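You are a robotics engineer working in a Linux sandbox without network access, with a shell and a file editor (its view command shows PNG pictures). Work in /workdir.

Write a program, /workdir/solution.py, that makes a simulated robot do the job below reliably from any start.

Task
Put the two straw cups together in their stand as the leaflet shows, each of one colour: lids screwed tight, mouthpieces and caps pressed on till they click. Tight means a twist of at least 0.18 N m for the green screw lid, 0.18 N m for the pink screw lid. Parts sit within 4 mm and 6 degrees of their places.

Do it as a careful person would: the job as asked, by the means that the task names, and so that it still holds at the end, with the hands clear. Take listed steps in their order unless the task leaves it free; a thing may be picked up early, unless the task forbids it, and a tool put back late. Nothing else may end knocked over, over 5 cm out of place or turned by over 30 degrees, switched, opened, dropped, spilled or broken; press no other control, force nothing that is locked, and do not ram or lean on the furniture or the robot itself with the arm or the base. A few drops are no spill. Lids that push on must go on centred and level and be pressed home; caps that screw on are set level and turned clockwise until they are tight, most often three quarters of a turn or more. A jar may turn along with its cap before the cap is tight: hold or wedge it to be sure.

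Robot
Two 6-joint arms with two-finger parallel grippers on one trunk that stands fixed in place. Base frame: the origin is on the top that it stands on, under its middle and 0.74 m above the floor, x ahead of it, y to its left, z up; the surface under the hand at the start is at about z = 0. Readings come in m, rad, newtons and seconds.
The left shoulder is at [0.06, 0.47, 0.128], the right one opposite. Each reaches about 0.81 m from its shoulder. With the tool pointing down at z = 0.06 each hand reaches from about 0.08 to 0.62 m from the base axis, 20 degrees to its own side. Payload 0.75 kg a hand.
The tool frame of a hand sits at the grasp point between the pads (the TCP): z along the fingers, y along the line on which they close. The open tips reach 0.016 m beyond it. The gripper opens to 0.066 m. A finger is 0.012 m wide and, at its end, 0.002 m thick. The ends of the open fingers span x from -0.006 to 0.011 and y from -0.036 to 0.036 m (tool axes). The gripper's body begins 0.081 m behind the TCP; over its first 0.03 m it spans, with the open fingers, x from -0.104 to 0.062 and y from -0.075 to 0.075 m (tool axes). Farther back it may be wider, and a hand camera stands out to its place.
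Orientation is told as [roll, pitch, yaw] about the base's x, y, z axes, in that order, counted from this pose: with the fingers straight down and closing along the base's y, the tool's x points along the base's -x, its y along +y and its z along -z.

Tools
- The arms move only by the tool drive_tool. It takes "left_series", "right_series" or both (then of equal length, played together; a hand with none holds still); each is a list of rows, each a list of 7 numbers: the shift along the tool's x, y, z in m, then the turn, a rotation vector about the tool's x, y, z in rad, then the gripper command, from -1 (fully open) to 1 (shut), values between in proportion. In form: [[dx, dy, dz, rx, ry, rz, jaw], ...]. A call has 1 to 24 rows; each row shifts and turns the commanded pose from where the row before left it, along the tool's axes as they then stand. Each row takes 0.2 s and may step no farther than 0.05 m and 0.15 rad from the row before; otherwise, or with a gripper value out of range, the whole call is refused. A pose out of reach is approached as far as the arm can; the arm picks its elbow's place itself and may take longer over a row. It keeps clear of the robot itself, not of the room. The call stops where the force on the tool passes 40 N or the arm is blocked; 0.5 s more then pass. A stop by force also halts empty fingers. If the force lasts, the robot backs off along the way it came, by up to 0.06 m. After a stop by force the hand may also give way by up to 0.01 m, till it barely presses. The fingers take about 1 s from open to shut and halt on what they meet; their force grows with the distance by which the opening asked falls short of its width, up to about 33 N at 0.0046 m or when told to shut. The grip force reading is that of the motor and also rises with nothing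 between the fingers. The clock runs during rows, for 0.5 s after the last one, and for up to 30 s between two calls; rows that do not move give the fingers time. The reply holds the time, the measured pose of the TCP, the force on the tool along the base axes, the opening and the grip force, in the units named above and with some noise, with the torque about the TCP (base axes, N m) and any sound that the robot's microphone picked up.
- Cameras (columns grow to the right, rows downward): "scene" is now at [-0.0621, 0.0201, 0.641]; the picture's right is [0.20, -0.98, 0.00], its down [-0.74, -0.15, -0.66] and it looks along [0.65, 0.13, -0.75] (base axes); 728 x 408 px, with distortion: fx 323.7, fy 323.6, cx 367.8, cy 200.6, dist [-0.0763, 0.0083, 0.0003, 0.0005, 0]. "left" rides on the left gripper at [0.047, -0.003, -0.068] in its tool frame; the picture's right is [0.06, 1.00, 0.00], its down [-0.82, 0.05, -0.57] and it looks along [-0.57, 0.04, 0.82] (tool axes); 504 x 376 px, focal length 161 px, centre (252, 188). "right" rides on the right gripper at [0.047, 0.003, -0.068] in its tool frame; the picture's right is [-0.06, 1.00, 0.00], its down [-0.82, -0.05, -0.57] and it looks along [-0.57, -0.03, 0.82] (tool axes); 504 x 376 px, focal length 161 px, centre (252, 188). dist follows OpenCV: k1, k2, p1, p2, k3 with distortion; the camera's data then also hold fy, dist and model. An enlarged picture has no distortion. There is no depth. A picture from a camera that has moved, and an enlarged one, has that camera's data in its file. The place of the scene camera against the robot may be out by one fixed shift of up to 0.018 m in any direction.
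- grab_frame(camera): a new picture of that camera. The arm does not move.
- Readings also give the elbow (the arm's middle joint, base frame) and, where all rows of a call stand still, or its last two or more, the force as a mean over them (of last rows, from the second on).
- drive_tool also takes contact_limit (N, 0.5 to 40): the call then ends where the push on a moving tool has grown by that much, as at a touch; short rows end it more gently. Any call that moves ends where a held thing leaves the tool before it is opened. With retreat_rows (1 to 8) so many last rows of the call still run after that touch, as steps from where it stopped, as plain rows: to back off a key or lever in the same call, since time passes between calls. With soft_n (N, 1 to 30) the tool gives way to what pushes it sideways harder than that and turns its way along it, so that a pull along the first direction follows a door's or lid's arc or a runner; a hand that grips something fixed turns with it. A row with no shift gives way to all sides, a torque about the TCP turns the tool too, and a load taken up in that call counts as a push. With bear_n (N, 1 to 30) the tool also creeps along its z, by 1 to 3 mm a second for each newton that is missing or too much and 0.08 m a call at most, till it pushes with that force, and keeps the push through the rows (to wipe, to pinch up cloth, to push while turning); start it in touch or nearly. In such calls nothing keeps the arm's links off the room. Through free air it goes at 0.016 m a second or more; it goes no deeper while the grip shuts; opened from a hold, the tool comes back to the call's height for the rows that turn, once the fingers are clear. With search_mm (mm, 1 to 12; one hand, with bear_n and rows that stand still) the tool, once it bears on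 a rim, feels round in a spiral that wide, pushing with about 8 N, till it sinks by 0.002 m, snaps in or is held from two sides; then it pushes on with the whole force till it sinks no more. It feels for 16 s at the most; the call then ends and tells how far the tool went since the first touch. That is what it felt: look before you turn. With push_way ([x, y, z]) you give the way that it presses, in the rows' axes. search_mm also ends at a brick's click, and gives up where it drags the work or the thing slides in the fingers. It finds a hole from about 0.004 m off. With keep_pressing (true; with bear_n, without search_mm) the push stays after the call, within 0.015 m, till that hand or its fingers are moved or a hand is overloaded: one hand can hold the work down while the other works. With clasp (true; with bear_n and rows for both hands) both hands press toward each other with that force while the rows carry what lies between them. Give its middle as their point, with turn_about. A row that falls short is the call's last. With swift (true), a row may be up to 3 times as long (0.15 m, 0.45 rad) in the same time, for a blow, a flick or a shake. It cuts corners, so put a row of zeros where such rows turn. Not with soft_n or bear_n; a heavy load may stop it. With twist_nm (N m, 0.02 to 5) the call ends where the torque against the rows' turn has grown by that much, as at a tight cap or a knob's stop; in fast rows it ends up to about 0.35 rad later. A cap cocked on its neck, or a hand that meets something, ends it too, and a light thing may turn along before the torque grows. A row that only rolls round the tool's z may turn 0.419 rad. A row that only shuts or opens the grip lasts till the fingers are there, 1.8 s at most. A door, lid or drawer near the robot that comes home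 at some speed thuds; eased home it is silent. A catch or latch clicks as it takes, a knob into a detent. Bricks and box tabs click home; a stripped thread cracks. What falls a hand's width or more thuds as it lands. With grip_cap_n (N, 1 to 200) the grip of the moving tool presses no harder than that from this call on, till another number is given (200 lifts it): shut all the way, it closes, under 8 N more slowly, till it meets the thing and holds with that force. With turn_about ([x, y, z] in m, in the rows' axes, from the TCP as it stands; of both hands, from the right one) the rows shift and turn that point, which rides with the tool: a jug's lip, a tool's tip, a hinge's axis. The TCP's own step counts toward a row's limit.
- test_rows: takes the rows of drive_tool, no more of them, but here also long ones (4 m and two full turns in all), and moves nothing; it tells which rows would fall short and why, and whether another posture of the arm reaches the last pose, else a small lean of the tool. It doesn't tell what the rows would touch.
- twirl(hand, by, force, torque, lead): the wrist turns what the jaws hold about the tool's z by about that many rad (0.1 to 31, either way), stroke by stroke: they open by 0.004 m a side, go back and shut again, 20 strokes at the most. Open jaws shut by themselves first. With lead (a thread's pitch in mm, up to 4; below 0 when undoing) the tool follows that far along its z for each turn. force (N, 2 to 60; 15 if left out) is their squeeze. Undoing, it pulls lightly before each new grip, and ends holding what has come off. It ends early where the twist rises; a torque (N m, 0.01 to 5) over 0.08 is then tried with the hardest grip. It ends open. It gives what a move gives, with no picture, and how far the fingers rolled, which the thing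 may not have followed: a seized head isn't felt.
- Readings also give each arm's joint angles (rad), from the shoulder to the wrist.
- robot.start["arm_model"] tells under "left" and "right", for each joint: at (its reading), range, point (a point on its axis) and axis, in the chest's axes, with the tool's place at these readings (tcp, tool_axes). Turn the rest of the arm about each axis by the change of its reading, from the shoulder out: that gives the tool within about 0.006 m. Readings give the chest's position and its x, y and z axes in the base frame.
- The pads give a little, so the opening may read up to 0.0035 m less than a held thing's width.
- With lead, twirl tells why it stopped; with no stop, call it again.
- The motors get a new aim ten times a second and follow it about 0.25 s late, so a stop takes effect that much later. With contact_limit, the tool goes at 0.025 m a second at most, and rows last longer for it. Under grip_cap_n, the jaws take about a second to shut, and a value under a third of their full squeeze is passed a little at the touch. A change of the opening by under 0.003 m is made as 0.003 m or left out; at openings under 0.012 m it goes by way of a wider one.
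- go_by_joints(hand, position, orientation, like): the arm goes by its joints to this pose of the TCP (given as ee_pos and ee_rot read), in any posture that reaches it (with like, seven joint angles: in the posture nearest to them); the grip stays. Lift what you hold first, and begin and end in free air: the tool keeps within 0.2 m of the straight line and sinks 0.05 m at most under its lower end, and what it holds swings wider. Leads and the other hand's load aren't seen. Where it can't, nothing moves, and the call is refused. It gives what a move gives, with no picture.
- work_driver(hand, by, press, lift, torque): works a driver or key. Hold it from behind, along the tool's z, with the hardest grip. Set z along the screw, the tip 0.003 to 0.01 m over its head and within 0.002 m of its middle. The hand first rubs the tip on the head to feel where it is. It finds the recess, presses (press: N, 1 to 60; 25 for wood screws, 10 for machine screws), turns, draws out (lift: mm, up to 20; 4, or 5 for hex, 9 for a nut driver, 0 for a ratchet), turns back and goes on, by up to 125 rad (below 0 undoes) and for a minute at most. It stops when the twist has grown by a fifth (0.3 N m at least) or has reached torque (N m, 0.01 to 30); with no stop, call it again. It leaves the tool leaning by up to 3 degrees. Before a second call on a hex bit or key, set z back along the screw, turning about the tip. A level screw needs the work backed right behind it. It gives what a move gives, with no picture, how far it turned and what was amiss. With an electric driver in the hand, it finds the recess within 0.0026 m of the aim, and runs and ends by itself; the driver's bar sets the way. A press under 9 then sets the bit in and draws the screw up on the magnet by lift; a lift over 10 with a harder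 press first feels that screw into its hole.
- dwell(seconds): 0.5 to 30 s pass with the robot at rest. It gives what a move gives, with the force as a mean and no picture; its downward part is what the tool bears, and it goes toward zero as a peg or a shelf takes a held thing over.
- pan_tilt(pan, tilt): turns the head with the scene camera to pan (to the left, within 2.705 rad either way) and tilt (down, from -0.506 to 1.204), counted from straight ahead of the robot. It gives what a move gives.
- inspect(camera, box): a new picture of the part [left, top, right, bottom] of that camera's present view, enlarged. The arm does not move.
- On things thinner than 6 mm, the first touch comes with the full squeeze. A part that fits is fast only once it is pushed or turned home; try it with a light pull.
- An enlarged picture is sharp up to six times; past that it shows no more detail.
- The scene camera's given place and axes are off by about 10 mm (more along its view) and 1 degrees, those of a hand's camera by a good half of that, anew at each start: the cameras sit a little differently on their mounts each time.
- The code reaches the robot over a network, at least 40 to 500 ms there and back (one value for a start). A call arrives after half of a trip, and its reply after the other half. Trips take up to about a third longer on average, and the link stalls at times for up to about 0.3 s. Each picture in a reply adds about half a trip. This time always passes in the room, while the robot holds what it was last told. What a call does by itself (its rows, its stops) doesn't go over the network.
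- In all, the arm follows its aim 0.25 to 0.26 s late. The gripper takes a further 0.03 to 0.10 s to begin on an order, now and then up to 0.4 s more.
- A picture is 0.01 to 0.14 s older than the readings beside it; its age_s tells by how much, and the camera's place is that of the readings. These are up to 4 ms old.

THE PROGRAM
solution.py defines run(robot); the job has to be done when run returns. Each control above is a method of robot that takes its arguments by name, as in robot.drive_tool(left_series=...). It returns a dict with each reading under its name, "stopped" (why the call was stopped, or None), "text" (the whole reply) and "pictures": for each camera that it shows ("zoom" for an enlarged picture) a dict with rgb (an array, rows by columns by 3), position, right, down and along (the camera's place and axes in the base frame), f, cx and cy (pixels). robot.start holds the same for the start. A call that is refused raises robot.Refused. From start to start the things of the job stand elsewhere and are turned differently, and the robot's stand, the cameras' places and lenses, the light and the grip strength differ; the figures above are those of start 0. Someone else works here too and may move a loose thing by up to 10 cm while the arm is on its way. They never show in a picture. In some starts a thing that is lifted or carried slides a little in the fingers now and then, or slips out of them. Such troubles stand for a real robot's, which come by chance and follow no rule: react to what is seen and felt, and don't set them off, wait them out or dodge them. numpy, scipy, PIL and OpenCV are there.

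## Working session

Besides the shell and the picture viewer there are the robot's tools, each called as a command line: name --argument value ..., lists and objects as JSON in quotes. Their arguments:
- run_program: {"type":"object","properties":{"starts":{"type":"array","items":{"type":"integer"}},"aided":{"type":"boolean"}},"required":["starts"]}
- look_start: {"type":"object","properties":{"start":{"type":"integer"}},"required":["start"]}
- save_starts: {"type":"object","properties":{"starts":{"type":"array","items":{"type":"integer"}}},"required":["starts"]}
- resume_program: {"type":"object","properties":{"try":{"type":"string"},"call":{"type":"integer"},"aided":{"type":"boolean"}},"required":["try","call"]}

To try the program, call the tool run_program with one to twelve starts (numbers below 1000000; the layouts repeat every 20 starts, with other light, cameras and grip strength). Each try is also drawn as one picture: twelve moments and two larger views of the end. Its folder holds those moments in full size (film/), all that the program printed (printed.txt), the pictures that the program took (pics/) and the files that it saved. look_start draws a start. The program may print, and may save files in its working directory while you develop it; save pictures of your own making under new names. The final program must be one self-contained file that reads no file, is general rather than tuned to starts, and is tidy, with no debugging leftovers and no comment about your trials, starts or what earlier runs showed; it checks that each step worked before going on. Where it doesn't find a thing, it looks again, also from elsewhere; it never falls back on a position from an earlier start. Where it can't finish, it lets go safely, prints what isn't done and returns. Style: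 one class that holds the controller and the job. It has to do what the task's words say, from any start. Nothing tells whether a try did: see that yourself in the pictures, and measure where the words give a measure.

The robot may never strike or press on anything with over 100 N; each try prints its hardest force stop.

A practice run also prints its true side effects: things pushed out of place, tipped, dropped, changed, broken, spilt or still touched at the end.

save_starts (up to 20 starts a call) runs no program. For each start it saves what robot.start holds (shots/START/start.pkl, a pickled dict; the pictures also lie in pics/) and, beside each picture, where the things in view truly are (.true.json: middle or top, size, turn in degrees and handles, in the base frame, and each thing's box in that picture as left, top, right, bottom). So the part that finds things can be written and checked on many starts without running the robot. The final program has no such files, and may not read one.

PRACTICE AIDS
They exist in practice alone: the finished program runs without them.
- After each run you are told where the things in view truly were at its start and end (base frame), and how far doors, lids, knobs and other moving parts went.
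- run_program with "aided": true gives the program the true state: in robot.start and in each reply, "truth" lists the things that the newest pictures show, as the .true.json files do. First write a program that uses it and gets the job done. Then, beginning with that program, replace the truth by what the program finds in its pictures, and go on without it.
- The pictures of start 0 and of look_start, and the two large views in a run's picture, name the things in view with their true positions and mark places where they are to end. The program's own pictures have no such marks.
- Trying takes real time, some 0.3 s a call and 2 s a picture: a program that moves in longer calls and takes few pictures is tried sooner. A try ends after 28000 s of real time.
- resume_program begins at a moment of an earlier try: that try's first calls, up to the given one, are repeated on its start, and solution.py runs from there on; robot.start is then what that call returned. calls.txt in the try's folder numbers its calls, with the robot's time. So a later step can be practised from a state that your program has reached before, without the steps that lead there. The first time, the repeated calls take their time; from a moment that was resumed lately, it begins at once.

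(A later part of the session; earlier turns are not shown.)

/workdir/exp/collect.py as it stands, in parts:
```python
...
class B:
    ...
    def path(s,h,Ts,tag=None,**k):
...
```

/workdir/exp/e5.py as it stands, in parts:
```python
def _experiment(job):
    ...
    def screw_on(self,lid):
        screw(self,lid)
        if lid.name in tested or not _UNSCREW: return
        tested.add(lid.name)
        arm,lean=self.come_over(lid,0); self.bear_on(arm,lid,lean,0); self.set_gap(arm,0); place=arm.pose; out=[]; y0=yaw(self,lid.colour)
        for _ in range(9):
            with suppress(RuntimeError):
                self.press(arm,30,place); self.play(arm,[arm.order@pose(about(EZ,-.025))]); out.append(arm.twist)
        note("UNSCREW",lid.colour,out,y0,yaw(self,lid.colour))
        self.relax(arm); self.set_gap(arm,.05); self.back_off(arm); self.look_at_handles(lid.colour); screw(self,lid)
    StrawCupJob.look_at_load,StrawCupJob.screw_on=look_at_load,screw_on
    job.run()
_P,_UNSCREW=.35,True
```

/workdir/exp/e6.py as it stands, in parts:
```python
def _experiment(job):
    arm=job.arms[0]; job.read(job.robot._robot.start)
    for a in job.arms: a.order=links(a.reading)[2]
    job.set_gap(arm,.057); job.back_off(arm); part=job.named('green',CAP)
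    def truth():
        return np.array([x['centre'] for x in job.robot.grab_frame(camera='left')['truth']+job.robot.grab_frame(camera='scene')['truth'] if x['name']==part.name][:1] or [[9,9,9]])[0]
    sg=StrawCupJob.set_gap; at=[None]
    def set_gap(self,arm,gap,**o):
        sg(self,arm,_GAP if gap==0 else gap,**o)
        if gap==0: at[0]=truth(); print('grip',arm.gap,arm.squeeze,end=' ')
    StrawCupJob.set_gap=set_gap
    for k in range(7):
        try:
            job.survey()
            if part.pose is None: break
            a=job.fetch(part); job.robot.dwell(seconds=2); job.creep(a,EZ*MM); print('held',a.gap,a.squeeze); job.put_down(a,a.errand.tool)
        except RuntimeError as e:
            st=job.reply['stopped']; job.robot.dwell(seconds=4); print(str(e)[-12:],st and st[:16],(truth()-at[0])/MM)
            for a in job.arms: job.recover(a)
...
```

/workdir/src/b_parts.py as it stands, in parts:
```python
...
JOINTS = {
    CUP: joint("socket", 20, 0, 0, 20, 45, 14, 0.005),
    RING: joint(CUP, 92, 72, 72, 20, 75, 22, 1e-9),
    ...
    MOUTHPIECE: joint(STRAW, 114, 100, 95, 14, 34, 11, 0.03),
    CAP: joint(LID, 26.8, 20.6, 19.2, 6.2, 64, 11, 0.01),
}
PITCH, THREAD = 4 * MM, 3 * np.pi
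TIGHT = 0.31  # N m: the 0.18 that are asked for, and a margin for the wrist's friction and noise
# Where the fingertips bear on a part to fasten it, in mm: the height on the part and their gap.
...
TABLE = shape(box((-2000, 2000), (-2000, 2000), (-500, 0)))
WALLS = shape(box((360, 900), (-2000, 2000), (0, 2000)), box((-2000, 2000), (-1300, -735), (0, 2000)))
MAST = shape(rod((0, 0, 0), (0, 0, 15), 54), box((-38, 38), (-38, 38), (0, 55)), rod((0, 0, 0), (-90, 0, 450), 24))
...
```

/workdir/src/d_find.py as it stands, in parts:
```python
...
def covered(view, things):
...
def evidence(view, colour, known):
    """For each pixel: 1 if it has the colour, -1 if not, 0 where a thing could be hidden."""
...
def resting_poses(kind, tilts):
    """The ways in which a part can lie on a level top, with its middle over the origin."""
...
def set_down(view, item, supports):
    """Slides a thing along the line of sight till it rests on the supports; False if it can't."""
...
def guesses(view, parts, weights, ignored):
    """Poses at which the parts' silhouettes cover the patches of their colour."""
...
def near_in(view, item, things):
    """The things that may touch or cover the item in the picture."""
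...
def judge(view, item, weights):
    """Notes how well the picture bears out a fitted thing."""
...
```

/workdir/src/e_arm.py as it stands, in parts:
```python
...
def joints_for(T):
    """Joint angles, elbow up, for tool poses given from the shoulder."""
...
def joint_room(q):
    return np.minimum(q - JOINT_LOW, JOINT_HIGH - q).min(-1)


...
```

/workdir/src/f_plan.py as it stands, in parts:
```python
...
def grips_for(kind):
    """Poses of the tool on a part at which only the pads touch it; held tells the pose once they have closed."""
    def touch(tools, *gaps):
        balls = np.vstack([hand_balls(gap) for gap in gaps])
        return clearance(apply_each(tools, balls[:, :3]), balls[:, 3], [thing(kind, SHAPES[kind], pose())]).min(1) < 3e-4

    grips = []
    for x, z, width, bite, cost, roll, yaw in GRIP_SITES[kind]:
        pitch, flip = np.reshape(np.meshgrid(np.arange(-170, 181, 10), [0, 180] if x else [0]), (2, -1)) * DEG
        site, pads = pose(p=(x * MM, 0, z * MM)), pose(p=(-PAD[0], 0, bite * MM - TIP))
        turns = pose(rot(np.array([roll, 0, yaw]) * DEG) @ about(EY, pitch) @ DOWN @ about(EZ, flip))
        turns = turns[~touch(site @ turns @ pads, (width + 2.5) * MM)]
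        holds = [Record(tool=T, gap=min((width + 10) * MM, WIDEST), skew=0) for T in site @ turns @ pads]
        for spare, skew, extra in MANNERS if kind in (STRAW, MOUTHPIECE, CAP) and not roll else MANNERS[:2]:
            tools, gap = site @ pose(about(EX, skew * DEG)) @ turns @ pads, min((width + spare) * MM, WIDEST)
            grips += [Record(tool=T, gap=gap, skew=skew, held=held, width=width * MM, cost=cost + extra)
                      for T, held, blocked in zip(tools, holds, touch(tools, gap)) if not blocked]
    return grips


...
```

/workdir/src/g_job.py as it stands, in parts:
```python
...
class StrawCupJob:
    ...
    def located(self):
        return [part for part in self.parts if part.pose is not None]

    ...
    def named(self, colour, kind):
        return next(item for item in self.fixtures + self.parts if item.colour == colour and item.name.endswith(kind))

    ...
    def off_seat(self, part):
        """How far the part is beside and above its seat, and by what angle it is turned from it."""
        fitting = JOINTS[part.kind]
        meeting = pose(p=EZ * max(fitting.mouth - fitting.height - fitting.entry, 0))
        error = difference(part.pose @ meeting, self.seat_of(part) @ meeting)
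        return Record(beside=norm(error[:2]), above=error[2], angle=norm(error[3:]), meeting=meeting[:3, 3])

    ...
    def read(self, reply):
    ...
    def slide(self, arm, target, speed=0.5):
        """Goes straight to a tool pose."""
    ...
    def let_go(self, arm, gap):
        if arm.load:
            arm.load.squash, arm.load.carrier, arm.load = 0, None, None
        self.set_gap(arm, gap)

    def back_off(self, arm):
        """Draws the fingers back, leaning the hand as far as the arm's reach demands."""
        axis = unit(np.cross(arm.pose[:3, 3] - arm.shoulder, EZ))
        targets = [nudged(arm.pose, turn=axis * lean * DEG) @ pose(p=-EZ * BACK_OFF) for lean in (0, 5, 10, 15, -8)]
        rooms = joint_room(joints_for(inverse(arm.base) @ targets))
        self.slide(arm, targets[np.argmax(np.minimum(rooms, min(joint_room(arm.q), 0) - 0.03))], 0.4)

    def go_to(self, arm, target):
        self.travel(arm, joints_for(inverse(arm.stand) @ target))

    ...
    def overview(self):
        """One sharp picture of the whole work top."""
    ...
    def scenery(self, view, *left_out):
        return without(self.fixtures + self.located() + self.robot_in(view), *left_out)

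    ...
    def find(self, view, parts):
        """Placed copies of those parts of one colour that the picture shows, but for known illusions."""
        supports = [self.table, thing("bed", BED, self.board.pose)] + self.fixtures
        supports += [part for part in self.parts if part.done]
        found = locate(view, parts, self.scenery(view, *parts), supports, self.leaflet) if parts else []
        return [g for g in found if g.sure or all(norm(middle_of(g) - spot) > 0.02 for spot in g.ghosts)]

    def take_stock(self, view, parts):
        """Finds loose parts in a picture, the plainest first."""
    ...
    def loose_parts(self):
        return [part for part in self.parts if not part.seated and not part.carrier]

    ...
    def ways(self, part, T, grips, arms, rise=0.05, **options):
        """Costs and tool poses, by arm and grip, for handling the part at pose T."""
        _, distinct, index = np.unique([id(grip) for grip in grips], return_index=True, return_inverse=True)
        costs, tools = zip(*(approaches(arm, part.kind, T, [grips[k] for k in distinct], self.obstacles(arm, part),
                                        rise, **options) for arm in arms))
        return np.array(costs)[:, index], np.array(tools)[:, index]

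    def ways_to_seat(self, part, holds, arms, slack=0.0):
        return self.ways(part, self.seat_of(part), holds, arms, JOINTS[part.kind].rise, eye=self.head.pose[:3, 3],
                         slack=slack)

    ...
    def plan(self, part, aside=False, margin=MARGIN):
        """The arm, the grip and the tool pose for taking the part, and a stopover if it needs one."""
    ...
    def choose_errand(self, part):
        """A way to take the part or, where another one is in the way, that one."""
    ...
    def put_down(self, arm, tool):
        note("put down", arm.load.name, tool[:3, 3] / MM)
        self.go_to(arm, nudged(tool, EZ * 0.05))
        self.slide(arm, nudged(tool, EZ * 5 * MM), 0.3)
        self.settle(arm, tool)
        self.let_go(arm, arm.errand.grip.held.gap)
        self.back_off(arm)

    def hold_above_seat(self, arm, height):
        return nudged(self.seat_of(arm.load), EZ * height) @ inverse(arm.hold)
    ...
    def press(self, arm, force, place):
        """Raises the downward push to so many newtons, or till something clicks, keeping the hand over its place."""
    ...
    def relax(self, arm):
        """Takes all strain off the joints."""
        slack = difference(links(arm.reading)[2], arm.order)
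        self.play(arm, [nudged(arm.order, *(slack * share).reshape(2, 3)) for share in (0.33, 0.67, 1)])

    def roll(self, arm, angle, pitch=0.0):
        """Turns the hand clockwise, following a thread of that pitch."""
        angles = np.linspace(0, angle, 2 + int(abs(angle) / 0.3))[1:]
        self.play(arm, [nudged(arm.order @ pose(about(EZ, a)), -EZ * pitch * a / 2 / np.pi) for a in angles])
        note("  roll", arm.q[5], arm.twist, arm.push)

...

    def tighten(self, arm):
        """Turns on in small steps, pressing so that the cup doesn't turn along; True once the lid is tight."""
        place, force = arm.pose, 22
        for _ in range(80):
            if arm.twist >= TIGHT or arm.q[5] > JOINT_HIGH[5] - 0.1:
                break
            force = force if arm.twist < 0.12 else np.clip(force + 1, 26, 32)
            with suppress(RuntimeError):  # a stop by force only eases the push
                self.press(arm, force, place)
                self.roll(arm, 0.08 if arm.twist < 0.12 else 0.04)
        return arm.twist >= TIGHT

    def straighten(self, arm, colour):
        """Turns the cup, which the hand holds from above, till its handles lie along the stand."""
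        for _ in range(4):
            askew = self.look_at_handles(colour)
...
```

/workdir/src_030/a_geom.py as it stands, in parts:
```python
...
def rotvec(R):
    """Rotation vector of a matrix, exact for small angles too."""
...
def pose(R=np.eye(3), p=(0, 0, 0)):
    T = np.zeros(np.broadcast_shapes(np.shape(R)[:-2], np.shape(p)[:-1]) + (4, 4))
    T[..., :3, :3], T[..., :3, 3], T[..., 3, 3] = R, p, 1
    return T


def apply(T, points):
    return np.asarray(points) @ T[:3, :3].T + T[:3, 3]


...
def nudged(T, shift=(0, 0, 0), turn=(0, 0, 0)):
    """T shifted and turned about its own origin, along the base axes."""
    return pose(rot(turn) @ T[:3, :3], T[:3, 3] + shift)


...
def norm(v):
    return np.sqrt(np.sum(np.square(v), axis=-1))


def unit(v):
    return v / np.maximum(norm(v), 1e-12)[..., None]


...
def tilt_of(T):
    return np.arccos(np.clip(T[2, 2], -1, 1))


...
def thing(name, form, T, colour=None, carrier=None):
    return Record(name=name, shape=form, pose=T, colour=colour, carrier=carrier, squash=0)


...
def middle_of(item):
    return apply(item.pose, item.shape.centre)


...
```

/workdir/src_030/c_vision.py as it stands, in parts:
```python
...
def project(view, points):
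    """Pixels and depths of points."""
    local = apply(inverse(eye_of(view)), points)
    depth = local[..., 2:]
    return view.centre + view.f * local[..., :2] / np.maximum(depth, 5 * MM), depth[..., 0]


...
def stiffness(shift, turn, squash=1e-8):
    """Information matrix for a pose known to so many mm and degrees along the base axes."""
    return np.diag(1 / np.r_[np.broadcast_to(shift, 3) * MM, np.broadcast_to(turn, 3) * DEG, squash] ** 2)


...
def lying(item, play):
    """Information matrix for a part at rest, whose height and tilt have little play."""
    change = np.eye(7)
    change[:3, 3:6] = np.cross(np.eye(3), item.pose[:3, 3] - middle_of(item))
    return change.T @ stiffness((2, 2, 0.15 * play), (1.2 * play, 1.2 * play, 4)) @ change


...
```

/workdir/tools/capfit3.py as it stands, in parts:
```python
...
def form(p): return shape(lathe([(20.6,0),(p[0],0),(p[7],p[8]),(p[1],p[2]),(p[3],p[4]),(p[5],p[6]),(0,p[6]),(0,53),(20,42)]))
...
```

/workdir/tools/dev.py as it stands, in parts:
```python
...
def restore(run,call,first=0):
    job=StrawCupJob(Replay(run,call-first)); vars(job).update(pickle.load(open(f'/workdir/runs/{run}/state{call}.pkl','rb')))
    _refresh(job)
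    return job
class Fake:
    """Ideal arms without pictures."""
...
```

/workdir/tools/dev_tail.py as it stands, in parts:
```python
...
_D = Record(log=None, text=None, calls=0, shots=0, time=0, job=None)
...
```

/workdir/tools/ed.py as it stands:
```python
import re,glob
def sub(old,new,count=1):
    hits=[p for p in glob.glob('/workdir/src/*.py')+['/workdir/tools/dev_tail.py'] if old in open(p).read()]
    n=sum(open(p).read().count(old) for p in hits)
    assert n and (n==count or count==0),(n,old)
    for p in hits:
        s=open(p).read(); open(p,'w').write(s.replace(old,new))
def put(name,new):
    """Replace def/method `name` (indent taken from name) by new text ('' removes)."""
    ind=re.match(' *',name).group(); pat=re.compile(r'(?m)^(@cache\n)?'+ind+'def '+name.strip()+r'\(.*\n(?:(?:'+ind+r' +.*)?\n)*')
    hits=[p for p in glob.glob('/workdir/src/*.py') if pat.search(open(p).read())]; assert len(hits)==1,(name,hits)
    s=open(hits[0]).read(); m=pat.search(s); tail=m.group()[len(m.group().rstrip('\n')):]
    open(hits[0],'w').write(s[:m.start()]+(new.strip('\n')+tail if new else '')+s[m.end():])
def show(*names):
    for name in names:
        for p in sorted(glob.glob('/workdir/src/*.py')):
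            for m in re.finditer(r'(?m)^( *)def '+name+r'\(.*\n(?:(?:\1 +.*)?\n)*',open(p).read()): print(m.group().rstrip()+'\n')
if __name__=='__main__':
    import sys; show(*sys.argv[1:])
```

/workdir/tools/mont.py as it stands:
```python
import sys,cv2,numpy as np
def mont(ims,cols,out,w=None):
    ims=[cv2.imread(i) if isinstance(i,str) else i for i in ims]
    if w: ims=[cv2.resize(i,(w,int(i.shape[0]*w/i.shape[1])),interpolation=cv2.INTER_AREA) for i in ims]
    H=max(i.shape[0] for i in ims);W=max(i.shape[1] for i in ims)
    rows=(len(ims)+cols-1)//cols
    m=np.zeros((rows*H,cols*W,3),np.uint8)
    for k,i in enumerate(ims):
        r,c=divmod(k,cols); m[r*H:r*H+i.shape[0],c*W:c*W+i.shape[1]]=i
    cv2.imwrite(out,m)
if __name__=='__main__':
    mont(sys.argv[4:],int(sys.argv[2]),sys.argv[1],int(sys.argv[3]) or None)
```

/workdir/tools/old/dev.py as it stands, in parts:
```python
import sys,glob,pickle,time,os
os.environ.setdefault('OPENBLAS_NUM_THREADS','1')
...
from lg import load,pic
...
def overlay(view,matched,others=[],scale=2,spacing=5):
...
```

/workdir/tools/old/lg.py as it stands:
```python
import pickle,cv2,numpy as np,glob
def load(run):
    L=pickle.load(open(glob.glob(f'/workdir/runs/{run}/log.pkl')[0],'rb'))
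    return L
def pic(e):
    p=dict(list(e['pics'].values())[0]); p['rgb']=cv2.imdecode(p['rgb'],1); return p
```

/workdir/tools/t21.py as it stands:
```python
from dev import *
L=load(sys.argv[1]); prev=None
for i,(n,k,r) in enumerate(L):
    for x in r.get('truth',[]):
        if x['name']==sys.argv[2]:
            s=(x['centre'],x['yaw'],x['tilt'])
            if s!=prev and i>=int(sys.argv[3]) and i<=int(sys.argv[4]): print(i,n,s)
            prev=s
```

View /tmp/m.png

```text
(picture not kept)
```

```bash
cd /workdir; cat src/d_find.py
```

```text
# ---------------------------------------------------------------------------- finding things

def mosaic(pictures, f=780.0):
    """Joins enlarged pictures from one camera pose to one large picture."""
    centres = [np.array([p["cx"], p["cy"]]) for p in pictures]
    low = np.min([-c / p["f"] for c, p in zip(centres, pictures)], 0)
    high = np.max([(p["rgb"].shape[1::-1] - c) / p["f"] for c, p in zip(centres, pictures)], 0)
    size, centre = tuple(((high - low) * f / 2).astype(int) * 2), -low * f
    total = np.zeros(size[::-1] + (4,), np.float32)
    for own_centre, picture in zip(centres, pictures):
        scale = f / picture["f"]
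        ramps = [np.minimum(np.arange(n), np.arange(n)[::-1]).clip(0, 20) for n in picture["rgb"].shape[:2]]
        weight = np.outer(*ramps).astype(np.float32)[..., None]
        total += cv2.warpAffine(np.dstack([picture["rgb"] * weight, weight]),
                                np.c_[np.eye(2) * scale, centre - 0.5 - scale * (own_centre - 0.5)], size)
    return dict(pictures[0], rgb=total[..., :3] / (total[..., 3:] + 1e-6), f=f, cx=centre[0], cy=centre[1])


def find_stand(view):
    """The rough pose of the board under the stand, and the colours of the left and right socket."""
    cell = 3 * MM
    xs, ys = np.arange(0.1, 0.6, cell), np.arange(-0.45, 0.45, cell)
    spots = np.stack(np.broadcast_arrays(xs[:, None], ys, 0.03), -1)
    above = sample(view.layers, project(view, spots)[0])
    tint, light = above[..., 3:].max(-1), np.log(above[..., :3].min(-1))
    grid = np.stack(np.mgrid[-25:26, -48:49, 0:1], -1)[:, :, 0] * cell
    options = []
    for yaw in np.arange(-20, 21, 4) * DEG:
        x, y, _ = np.moveaxis(np.abs(grid @ about(EZ, yaw)), -1, 0) / MM
        radius = np.hypot(x, y - 68)
        socket = np.abs(radius - 31) < 4
        plate, around = (x < 36) & (y < 110) & (np.abs(radius - 31) > 12), (x > 58) | (y > 122)
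        score = sum(cv2.filter2D(layer, -1, np.float32(plus / plus.sum() - minus / minus.sum()))
                    for layer, plus, minus in ((tint, socket, plate), (light, plate, around)))
        i, j = np.unravel_index(score.argmax(), score.shape)
        options.append((score[i, j], yaw, i, j))
    score, yaw, i, j = max(options)
    if score < 0.4:
        return None, None
    green = above[max(i - 14, 0):i + 15, :, 3] - above[max(i - 14, 0):i + 15, :, 4]
    green_left = green[:, j:j + 36].sum() > green[:, max(j - 36, 0):j].sum()
    return pose(about(EZ, yaw), (xs[i], ys[j], 0)), COLOURS[::1 if green_left else -1]


def find_leaflet(view, board):
    """The pose of the bright sheet that leans back behind the board."""
    border = np.array([(0, y, 0, 0, 0, 1) for y in np.linspace(-0.2, 0.2, 30)]
                      + [(0, 0.21 * side, z, 0, -side, 0) for side in (1, -1) for z in np.linspace(0, 0.15, 20)])
    x, y, yaw = np.mgrid[0.12:0.26:0.003, -0.09:0.09:0.003, -0.1:0.11:0.025].reshape(3, -1)
    poses = board.pose @ pose(about(EZ, yaw) @ about(EY, 28 * DEG), np.c_[x, y, 0 * x])
    light = np.log(view.layers[..., :3].sum(-1))
    inside, outside = (sample(light, project(view, apply_each(poses, border[:, :3] + border[:, 3:] * step))[0])
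                       for step in (3 * MM, -3 * MM))
    return poses[np.clip(inside - outside, -0.1, 0.1).sum(1).argmax()]


def silhouette(view, form, T, margin=0):
    """The pixels that a shape covers at half the picture's size: a mask and its top left corner."""
    pixels, depth = project(view, apply(T, form.points))
    pixels = np.clip((pixels - 0.5) / 2, -300, view.size / 2 + 300)
    corner = np.floor(pixels.min(0)).astype(int) - margin - 1
    size = np.ceil(pixels.max(0)).astype(int) + margin + 2 - corner
    mask = np.zeros(size[::-1] * 2, np.uint8)
    if depth.max() > 0.02:
        for piece in np.split(np.int32(((pixels - corner) * 2 + 0.5) * 16), form.splits):
            cv2.fillConvexPoly(mask, cv2.convexHull(piece), 255, shift=4)
    return cv2.resize(mask, tuple(size), interpolation=cv2.INTER_AREA) / np.float32(255), corner


def window(image, corner, size):
    """A part of an image, with zeros where it lies outside."""
    return cv2.warpAffine(image, np.c_[np.eye(2), -np.asarray(corner)], tuple(map(int, size)),
                          flags=cv2.INTER_NEAREST)


def covered(view, things):
    size = view.size // 2
    total = np.zeros(size[::-1], np.float32)
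    for item in things:
        mask, corner = silhouette(view, item.shape, item.pose)
        total = np.maximum(total, window(mask, -corner, size))
    return total


def evidence(view, colour, known):
    """For each pixel: 1 if it has the colour, -1 if not, 0 where a thing could be hidden."""
    tints = cv2.resize(view.layers[..., 3:], tuple(view.size // 2), interpolation=cv2.INTER_AREA)
    own, other = tints[..., COLOURS.index(colour)], tints[..., 1 - COLOURS.index(colour)]
    grow = np.ones((3, 3), np.uint8)
    alike = cv2.dilate(covered(view, [item for item in known if item.colour == colour]), grow)
    screens = covered(view, [item for item in known if item.colour is None or "post" in item.name])
    return (own - (1 - own) * (1 - cv2.dilate(np.maximum(other, screens), grow))) * (1 - alike)


def resting_poses(kind, tilts):
    """The ways in which a part can lie on a level top, with its middle over the origin."""
    form, poses = SHAPES[kind], []
    for tilt in tilts:
        count = (36 if kind == STRAW else 24) if tilt % 180 else 12 if kind == RING else 1
        for yaw in np.arange(count) * (10 if kind == STRAW else 15) * DEG:
            R = about(EZ, yaw) @ about(EX, tilt * DEG)
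            poses.append(pose(R, np.r_[-(R @ form.centre)[:2], -(form.points @ R[2]).min()]))
    return poses


def alike_poses(a, b, shift=0.015, turn=35 * DEG):
    crossed = a.kind == RING and abs(a.pose[:3, 0] @ b.pose[:3, 0]) < np.cos(turn)
    return (norm(middle_of(a) - middle_of(b)) < shift and a.pose[:3, 2] @ b.pose[:3, 2] > np.cos(turn)
            and not crossed)


def spun_like(part, T):
    """Of the poses in which the part looks as it does now, the one nearest to T."""
    options = part.pose @ pose(about(EZ, np.arange(0, 360, 180 if part.kind == RING else 1) * DEG))
    return options[np.sum(options[:, :3, :3] * T[:3, :3], (1, 2)).argmax()]


def placed(part, T):
    return Record(**{**vars(part), "pose": T, "carrier": None, "squash": 0})


def set_down(view, item, supports):
    """Slides a thing along the line of sight till it rests on the supports; False if it can't."""
    slides = np.arange(-64, 50)[:, None] * 0.7 * MM * unit(middle_of(item) - eye_of(view)[:3, 3])
    skin = middle_of(item) + (apply(item.pose, item.shape.skin) - middle_of(item)) * (0.96, 0.96, 1)
    gaps = clearance(skin + slides[:, None], 0, supports).min(1)
    best = np.argmin(np.abs(gaps) + 0.15 * norm(slides))
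    item.pose = nudged(item.pose, slides[best])
    return abs(gaps[best]) < 5 * MM


def guesses(view, parts, weights, ignored):
    """Poses at which the parts' silhouettes cover the patches of their colour."""
    seen = np.uint8(weights > 0.3)
    count, labels, boxes, _ = cv2.connectedComponentsWithStats(cv2.dilate(seen & ~ignored, np.ones((5, 5))))
    areas, tint = np.bincount(labels[seen > 0], minlength=count), np.maximum(weights, 0)
    found = []
    for part in parts:
        form, options, attitudes = part.shape, [], resting_poses(part.kind, RESTING_TILTS[part.kind])
        for area, (left, top, width, height, _) in zip(areas[1:], boxes[1:]):
            spot, local = np.array([2 * left + width, 2 * top + height]), []
            for T in attitudes if area > 25 else []:
                level = apply(T, form.centre)[2] + 5 * MM
                middle = on_level(view, spot, level)
                scale = view.f / project(view, middle)[1] / 2
                if norm(middle[:2]) > 0.95 or area < 0.05 * (form.radius * scale) ** 2:
                    break
                mask, corner = silhouette(view, form, nudged(T, middle - apply(T, form.centre)), 3)
                size = np.array(mask.shape[::-1])
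                start = np.array([left, top]) - size * 3 // 4
                span = np.array([width, height]) + size * 3 // 2
                band = cv2.dilate(mask, np.ones((7, 7))) - mask
                score = (cv2.matchTemplate(window(weights, start, span), mask, cv2.TM_CCORR)
                         - cv2.matchTemplate(window(tint, start, span), band, cv2.TM_CCORR))
                _, best, _, at = cv2.minMaxLoc(score)
                middle = on_level(view, spot + 2 * (start + at - corner), level)
                local.append((best, best / mask.sum(), placed(part, nudged(T, middle - apply(T, form.centre)))))
            kept = []
            for _, quality, guess in sorted(local, key=lambda option: -option[0]):
                if quality > 0.15 and len(kept) < 5 and not any(alike_poses(guess, other) for other in kept):
                    kept.append(guess)
                    options.append((quality - 0.04 * len(kept), guess))
        found += [guess for _, guess in sorted(options, key=lambda option: -option[0])[:12]]
    return found


def near_in(view, item, things):
    """The things that may touch or cover the item in the picture."""
    eye = eye_of(view)[:3, 3]
    sight = np.array([middle_of(t) for t in [item] + things]) - eye
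    spread_of = np.arcsin(np.minimum([t.shape.radius for t in [item] + things] / norm(sight), 1))
    apart = np.arccos(np.clip(unit(sight) @ unit(sight[0]), -1, 1))
    return [t for t, close in zip(things, (apart < spread_of + spread_of[0] + 0.03)[1:]) if close]


def judge(view, item, weights):
    """Notes how well the picture bears out a fitted thing."""
    item.mask, item.corner = silhouette(view, item.shape, item.pose)
    votes, match = window(weights, item.corner, item.mask.shape[::-1]) * item.mask, item.match
    item.area = max(item.mask.sum(), 1)
    item.seen, item.missed = votes.clip(0).sum() / item.area, -votes.clip(None, 0).sum() / item.area
    item.claim = votes.clip(0)
    item.worth = ((item.seen - 1.5 * item.missed) * item.area
                  + 8 * (match.outline - 0.5) * match.outer + 8 * (match.detail - 0.4) * match.inner)
    item.sure = (item.seen > 0.55 and item.missed < 0.1 and match.outline > 0.78 and match.count > 15
                 and (match.detail - 0.5) * match.inner > -3)


def locate(view, parts, known, supports, leaflet):
    """Placed copies of parts of one colour that together explain the picture best."""
    weights = evidence(view, parts[0].colour, known)
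    printed = covered(view, [thing("print", PRINT, leaflet.pose)]) > 0
    options = {part.name: [] for part in parts}
    before = [placed(part, part.pose) for part in parts if part.pose is not None]
    for guess in before + guesses(view, parts, weights, printed):
        sight = (view, [guess], near_in(view, guess, known))
        fit([sight], [(guess, stiffness(6, (5, 5, 12)))], (9, 6, 4), 5)
        if set_down(view, guess, supports) and not behind(leaflet, guess):
            fit([sight], [(guess, lying(guess, 1))], (4, 3), 5)
            judge(view, guess, weights)
            if guess.seen > 0.2 and guess.missed < 0.3 and guess.worth > 0.15 * guess.area:
                options[guess.name].append(guess)
    options = [[None] + sorted(found, key=lambda g: -g.worth / g.area)[:8] for found in options.values()]
    total = np.zeros([len(found) for found in options], np.float32)
    for i, first in enumerate(options):
        np.moveaxis(total, i, -1)[...] += [0 if a is None else a.worth - 0.1 * a.area for a in first]
        for j, second in enumerate(options[:i]):
            np.moveaxis(total, (i, j), (-2, -1))[...] -= [[conflict(a, b) for b in second] for a in first]
    return [found[k] for found, k in zip(options, np.unravel_index(total.argmax(), total.shape)) if k]


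def behind(leaflet, item):
    x, y, _ = apply(inverse(leaflet.pose), middle_of(item))
    return x > 0 and abs(y) < 0.21


def conflict(a, b):
    """What two guesses lose by claiming the same pixels or the same space."""
    if a is None or b is None or norm(middle_of(a) - middle_of(b)) > 0.25:
        return 0
    shared = np.minimum(a.claim, window(b.claim, a.corner - b.corner, a.claim.shape[::-1])).sum()
    depth = -min(clearance(apply(p.pose, p.shape.skin), 0, [q]).min() for p, q in ((a, b), (b, a))) if shared else 0
    return shared + min(a.area, b.area) * np.clip(depth / (6 * MM) - 0.7, 0, 2)
```

```bash
cd /workdir/tools; cat > /tmp/e.py <<'E'
from ed import *
sub("""            else:
                self.let_go(arm, arm.errand.grip.held.gap)
                self.back_off(arm)
                return""","""            else:
                self.relax(arm)
                self.let_go(arm, arm.errand.grip.held.gap)
                self.back_off(arm)
                return""")
put('    back_off','''    def back_off(self, arm):
        """Draws the fingers back and a little up, leaning the hand as far as the arm's reach demands."""
        axis = unit(np.cross(arm.pose[:3, 3] - arm.shoulder, EZ))
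        targets = [nudged(arm.pose, EZ * 0.015 * np.sin(tilt_of(arm.pose)), axis * lean * DEG) @ pose(p=-EZ * BACK_OFF)
                   for lean in (0, 5, 10, 15, -8)]
        rooms = joint_room(joints_for(inverse(arm.base) @ targets))
        self.slide(arm, targets[np.argmax(np.minimum(rooms, min(joint_room(arm.q), 0) - 0.03))], 0.4)
''')
put('    tighten','''    def tighten(self, arm):
        """Turns on in small steps, pressing so that the cup doesn't turn along; True once the lid is tight."""
        place, force, twists = arm.pose, 22, [0, arm.twist]
        for _ in range(80):
            if max(np.mean(twists[-2:]), twists[-1] - 0.08) >= TIGHT:
                return True
            if arm.q[5] > JOINT_HIGH[5] - 0.1:
                break
            force = force if twists[-1] < 0.12 else np.clip(force + 1, 26, 32)
            with suppress(RuntimeError):  # a stop by force only eases the push
                self.press(arm, force, place)
                self.roll(arm, 0.08 if twists[-1] < 0.12 else 0.04)
                twists.append(arm.twist)
        return False
''')
sub("TIGHT = 0.31 ","TIGHT = 0.3 ")
sub("20, 45, 14, 0.005)","20, 45, 17, 0.005)")
sub("6.2, 64, 11, 0.01)","6.2, 64, 17, 0.01)")
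sub("angle=norm(error[3:]), meeting","angle=norm(error[3:] * (1, 1, 0.4)),\n                      meeting")
sub("""            for T in attitudes if area > 25 else []:
                level = apply(T, form.centre)[2] + 5 * MM
""","""            for T in attitudes if area > 25 else []:
                level = apply(T, form.centre)[2] + floor
""")
sub('''def guesses(view, parts, weights, ignored):
    """Poses at which the parts' silhouettes cover the patches of their colour."""''','''def guesses(view, parts, weights, ignored, floor):
    """Poses on a floor of that height at which the parts' silhouettes cover the patches of their colour."""''')
sub("""    for guess in before + guesses(view, parts, weights, printed):
""","""    perched = guesses(view, [part for part in parts if part.ghosts], weights, printed, 0.09)
    for guess in before + guesses(view, parts, weights, printed, 5 * MM) + perched:
""")
E
PYTHONPATH=. python3 /tmp/e.py; python3 ed.py lying pinched borne_out; cat > t23.py <<'E'
from dev import *
j=restore('031_start100',346 if os.path.exists('/workdir/runs/031_start100/state346.pkl') else int(sys.argv[1]))
v=j.overview(); p=j.named('pink',STRAW); print(p.ghosts)
for g in j.find(v,[p]): print(middle_of(g)/MM,tilt_of(g.pose)/DEG,g.sure,g.seen,g.missed,g.worth/g.area,vars(g.match)); p.pose=g.pose
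im=overlay(v,j.located(),[],1); c=project(v,middle_of(p))[0].astype(int)
cv2.imwrite('/tmp/m.png',cv2.resize(im[c[1]-130:c[1]+130,c[0]-200:c[0]+200],None,fx=2,fy=2))
e=j.plan(p)
E
ls ../runs/031_start100/state3*; python3 t23.py 349
```

```text
def lying(item, play):
    """Information matrix for a part at rest, whose height and tilt have little play."""
    change = np.eye(7)
    change[:3, 3:6] = np.cross(np.eye(3), item.pose[:3, 3] - middle_of(item))
    return change.T @ stiffness((2, 2, 0.15 * play), (1.2 * play, 1.2 * play, 4)) @ change

def pinched(item):
    """Information matrix for a held part, which can slide and pivot between the pads."""
    hand, change = item.carrier.pose, np.eye(7)
    change[:3, :3] = change[3:6, 3:6] = hand[:3, :3].T
    change[:3, 3:6] = hand[:3, :3].T @ np.cross(np.eye(3), item.pose[:3, 3] - apply(hand, PAD))
    return change.T @ stiffness((1, 0.4, 1), (0.8, 2, 0.8), JOINTS[item.kind].give) @ change

def borne_out(item, outline, detail):
    """Whether about these shares of a fitted thing's outline and inner edges were found."""
    match = item.match
    return (match.outline - outline) * match.outer > -3 and (match.detail - detail) * match.inner > -6

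../runs/031_start100/state315.pkl
../runs/031_start100/state335.pkl
../runs/031_start100/state338.pkl
../runs/031_start100/state349.pkl
../runs/031_start100/state362.pkl
../runs/031_start100/state377.pkl
[array([ 0.37, -0.06,  0.04])]Traceback (most recent call last):
  File "/workdir/tools/t23.py", line 5, in <module>
    im=overlay(v,j.located(),[],1); c=project(v,middle_of(p))[0].astype(int)
                                                ~~~~~~~~~^^^
  File "/workdir/src/a_geom.py", line 174, in middle_of
    return apply(item.pose, item.shape.centre)
  File "/workdir/src/a_geom.py", line 51, in apply
    return np.asarray(points) @ T[:3, :3].T + T[:3, 3]
                                ~^^^^^^^^
TypeError: 'NoneType' object is not subscriptable
```

```bash
cd /workdir/tools
cat > t23.py <<'E'
from dev import *
j=restore('031_start100',349)
j.read(j.robot.L[355][2])
v=j.overview(); p=j.named('pink',STRAW); print(p.ghosts,_D.calls)
known=j.scenery(v,p); w=evidence(v,'pink',known); pr=covered(v,[thing("print", PRINT, j.leaflet.pose)])>0
sup=[j.table]+j.fixtures+[q for q in j.parts if q.done]
ims=[]
for g in guesses(v,[p],w,pr,.09):
    a=middle_of(g)/MM
    s=(v,[g],near_in(v,g,known)); fit([s],[(g,stiffness(6,(5,5,12)))],(9,6,4),5); b=middle_of(g)/MM; ok=set_down(v,g,sup)
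    fit([s],[(g,lying(g,1))],(4,3),5); judge(v,g,w)
    print(a,b,ok,middle_of(g)/MM,'%.0f'%(tilt_of(g.pose)/DEG),g.sure,'%.2f %.2f %.2f'%(g.seen,g.missed,g.worth/g.area),g.match.outline,g.match.detail)
    im=overlay(v,[g],known,1); c=project(v,[.316,-.053,.1])[0].astype(int); ims.append(cv2.resize(im[c[1]-70:c[1]+70,c[0]-100:c[0]+120],None,fx=2,fy=2))
cv2.imwrite('/tmp/m.png',np.hstack(ims[:4]))
E
python3 t23.py
```

```text
Traceback (most recent call last):
  File "/workdir/tools/t23.py", line 4, in <module>
    v=j.overview(); p=j.named('pink',STRAW); print(p.ghosts,_D.calls)
                                                            ^^
NameError: name '_D' is not defined
```

View /tmp/m.png

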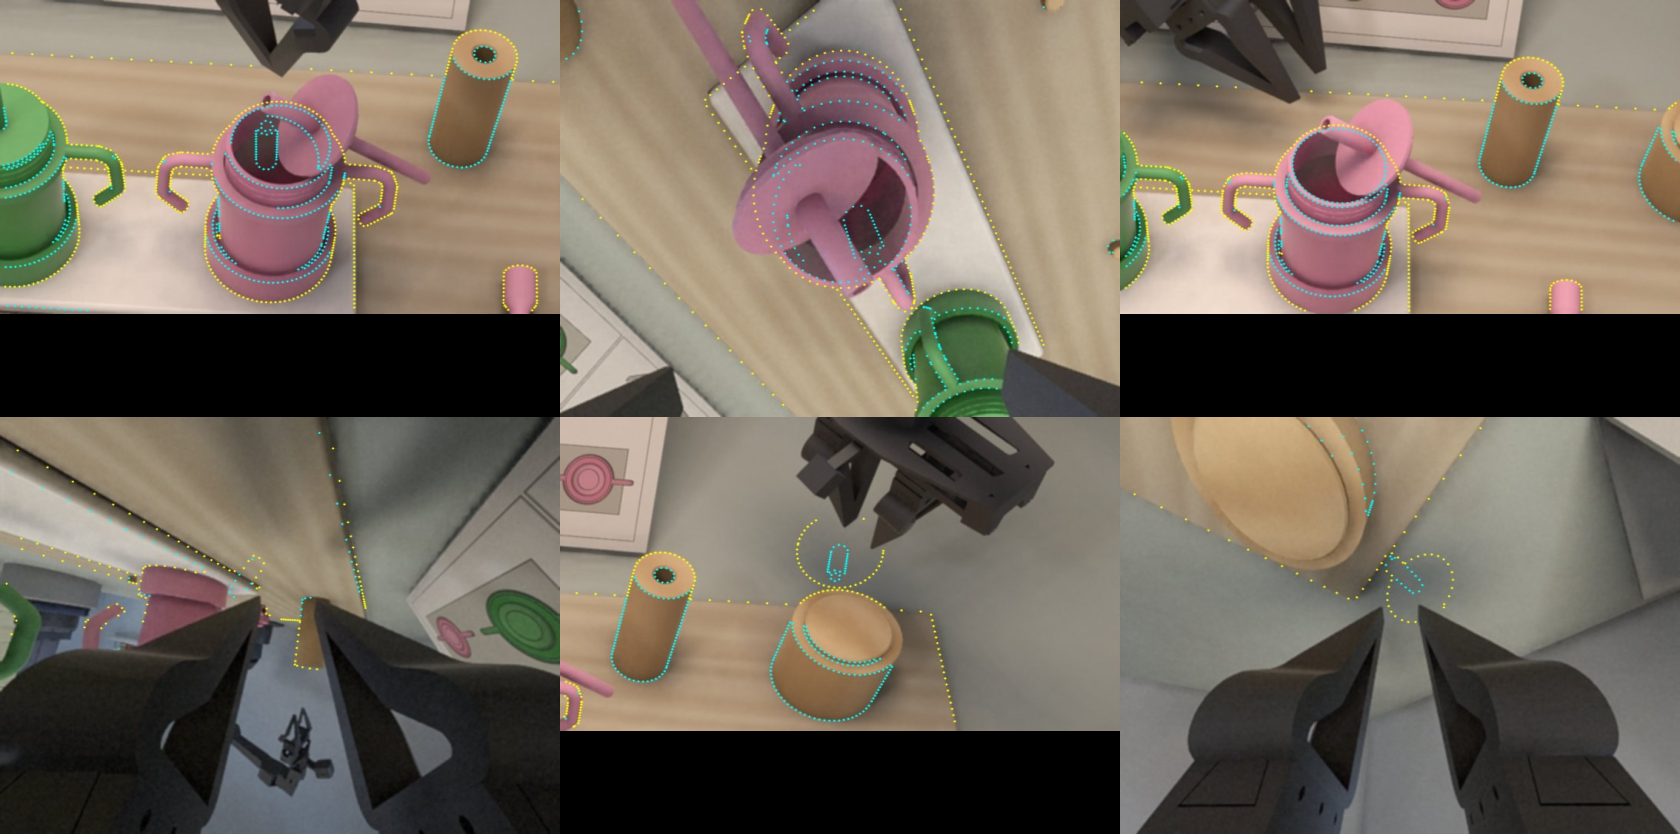

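```bash
cd /workdir/tools; sed -i 's/,_D.calls//' t23.py; python3 t23.py
```

```text
[array([ 0.37, -0.06,  0.04])]
[304.24 -51.66 124.9 ] [304.09 -49.42 125.18] True [288.18 -46.77 145.64] 122 False 0.37 0.06 0.32 0.6956521739130435 0.3137254901960784
[306.86 -28.06 124.9 ] [309.16 -27.26 122.66] True [290.68 -24.78 146.44] 127 False 0.28 0.09 0.07 0.36 0.3283582089552239
```

```bash
cd /workdir/tools; cat > /tmp/e.py <<'E'
from ed import *
sub('''def guesses(view, parts, weights, ignored, floor):
    """Poses on a floor of that height at which the parts' silhouettes cover the patches of their colour."""''','''def guesses(view, parts, weights, ignored, perched=False):
    """Poses at which the parts' silhouettes cover the patches of their colour, lying or perched on a cup."""''')
sub("resting_poses(part.kind, RESTING_TILTS[part.kind])\n        for area","resting_poses(part.kind, tilts)\n        for area")
sub("        form, options, attitudes =","        tilts = range(0, 181, 20) if perched else RESTING_TILTS[part.kind]\n        form, options, attitudes =")
sub("level = apply(T, form.centre)[2] + floor","level = 0.105 if perched else apply(T, form.centre)[2] + 5 * MM")
sub("weights, printed, 0.09)","weights, printed, perched=True)")
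sub("weights, printed, 5 * MM) + perched","weights, printed) + perched")
E
PYTHONPATH=. python3 /tmp/e.py; sed -i 's/w,pr,.09/w,pr,True/' t23.py; python3 t23.py
```

```text
[array([ 0.37, -0.06,  0.04])]
[319.61 -55.59 105.  ] [315.2  -52.58 110.27] True [287.51 -48.22 145.67] 119 False 0.39 0.06 0.40 0.68 0.4339622641509434
[319.42 -52.32 105.  ] [318.63 -51.8  105.96] True [313.18 -51.61 112.59] 44 False 0.39 0.04 0.59 0.8 0.7105263157894737
[322.33 -31.04 105.  ] [325.94 -32.4  100.29] False [322.63 -32.04 104.16] 120 False 0.34 0.08 0.22 0.5833333333333334 0.325
[322.33 -31.04 105.  ] [325.01 -33.85 103.29] False [325.51 -35.02 103.29] 46 False 0.32 0.09 0.13 0.3181818181818182 0.375
[326.95 -39.24 105.  ] [335.28 -36.4   99.  ] True [337.68 -36.6   96.8 ] 139 False 0.33 0.12 0.16 0.5454545454545454 0.0
```

View /tmp/m.png

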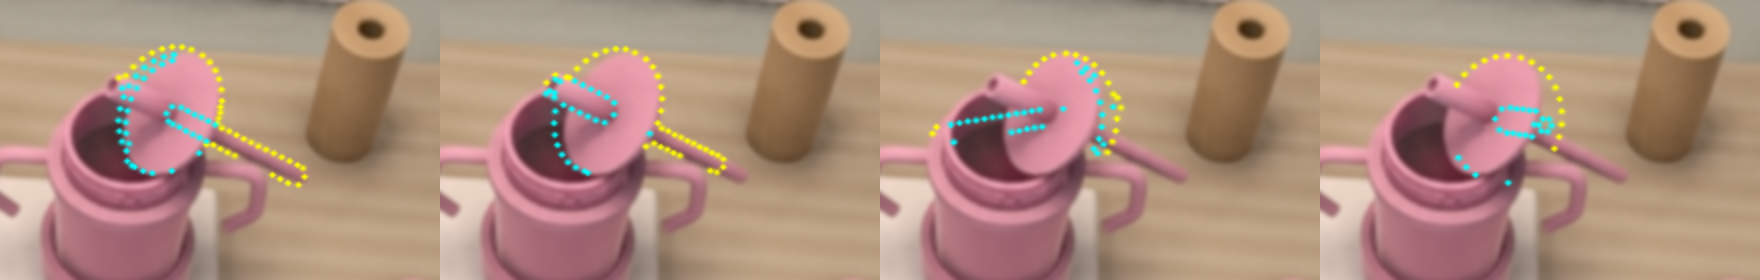

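```bash
cd /workdir/tools; cat > t24.py <<'E'
from dev import *
j=restore('031_start100',349)
j.read(j.robot.L[355][2])
v=j.overview(); p=j.named('pink',STRAW); t=time.time()
j.take_stock(v,j.loose_parts()); print(time.time()-t)
j.choose_errand(p)
st=sorted(int(f.split('state')[1][:-4]) for f in glob.glob('/workdir/runs/031_start105/state*.pkl')); print(st[-14:])
j=restore('031_start105',1090); v=j.overview(); p=j.named('pink',CAP); j.take_stock(v,j.loose_parts()); print(j.board.pose[:3,3],p.pose[:3,2],rotvec(j.board.pose)/DEG)
print([x for x in j.robot.L[1090][2]['truth'] if 'pink dust' in x['name'] or 'board' in x['name']])
im=overlay(v,j.located(),[],1); cv2.imwrite('/tmp/m.png',im)
E
python3 t24.py; python3 t21.py 031_start105 'pink dust cap' 0 1100
```

```text
[354 o0] found pink valve straw [313.18 -51.61 112.59] 43.75 False 0.39 0.04 0.80
1.9687988758087158
[354 o1] plan pink valve straw left 0.27 0.00 0.09 0.19 tilt 13.75 30.00  10.00 23.00 0
[1012, 1058, 1085, 1090, 1094, 1098, 1102, 1106, 1110, 1114, 1118, 1122, 1126, 1130]
[1094 o1] found pink dust cap [ 425.52 -654.07   22.15] 89.97 True 0.93 0.02 0.97
[ 0.38  0.1  -0.  ] [-0.98  0.21  0.  ] [ 0.   -0.   -0.56]
[{'name': 'pink dust cap', 'centre': [0.414, -0.649, 0.022], 'size': [0.045, 0.045, 0.056], 'yaw': 78.0, 'tilt': 90, 'foot_top_z': [-0.006, 0.049]}]
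0 start ([0.325, -0.118, 0.031], -76.0, 90)
600 drive_tool ([0.372, -0.31, 0.023], -78.0, 91)
601 dwell ([0.415, -0.648, 0.022], 77.0, 89)
602 drive_tool ([0.414, -0.649, 0.022], 78.0, 90)
```

View /tmp/m.png

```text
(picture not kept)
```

```bash
cd /workdir/tools; cat > /tmp/e.py <<'E'
from ed import *
sub("box((-2000, 2000), (-1300, -735), (0, 2000)))","box((-2000, 2000), (-1300, -735), (90, 2000)),\n              box((-2000, 2000), (-1300, -772), (0, 90)))")
E
PYTHONPATH=. python3 /tmp/e.py; cat > t24.py <<'E'
from dev import *
j=restore('031_start105',1090); j.room[1].shape=WALLS; v=j.overview(); p=j.named('pink',CAP); j.take_stock(v,j.loose_parts())
e=j.choose_errand(p)
j.robot=Fake(j.reply); j.go_to(e.arm,e.tool@pose(p=-EZ*BACK_OFF)); print('ok')
E
python3 t24.py
```

```text
[1094 o0] found pink dust cap [ 425.52 -654.07   22.15] 89.97 True 0.93 0.02 0.97Traceback (most recent call last):
  File "/workdir/tools/t24.py", line 3, in <module>
    e=j.choose_errand(p)
  File "/workdir/src/g_job.py", line 467, in choose_errand
    raise RuntimeError(f"no hand can get at the {part.name}")
RuntimeError: no hand can get at the pink dust cap
```

```bash
cd /workdir/tools; cat > /tmp/e.py <<'E'
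from ed import *
sub("""        pitch, flip = np.reshape(np.meshgrid(np.arange(-170, 181, 10), [0, 180] if x else [0]), (2, -1)) * DEG
""","""        pitches, flips = [0] if roll == 90 else range(-170, 181, 10), [0, 180] if x or roll else [0]
        pitch, flip = np.reshape(np.meshgrid(pitches, flips), (2, -1)) * DEG
""")
E
PYTHONPATH=. python3 /tmp/e.py; cat > t24.py <<'E'
from dev import *
j=restore('031_start105',1090); j.room[1].shape=WALLS; v=j.overview(); p=j.named('pink',CAP); j.take_stock(v,j.loose_parts())
G=[g for g in grips_for(CAP) if g.width>.05]; print(len(G))
print(j.ways(p,p.pose,G,j.arms)[0], j.ways_to_seat(p,[g.held for g in G],j.arms,.1)[0])
for k in KINDS: print(k,len(grips_for(k)))
e=j.choose_errand(p)
j.robot=Fake(j.reply); j.go_to(e.arm,e.tool@pose(p=-EZ*BACK_OFF)); print('ok')
E
python3 t24.py
```

```text
[1094 o0] found pink dust cap [ 425.52 -654.07   22.15] 89.97 True 0.93 0.02 0.97
4
[[inf inf inf inf]
 [inf inf inf inf]] [[inf inf inf inf]
 [inf inf inf inf]]
cup 156
handle ring 826
valve straw 262
screw lid 96
mouthpiece 292
dust cap 376Traceback (most recent call last):
  File "/workdir/tools/t24.py", line 6, in <module>
    e=j.choose_errand(p)
  File "/workdir/src/g_job.py", line 467, in choose_errand
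    raise RuntimeError(f"no hand can get at the {part.name}")
RuntimeError: no hand can get at the pink dust cap
```

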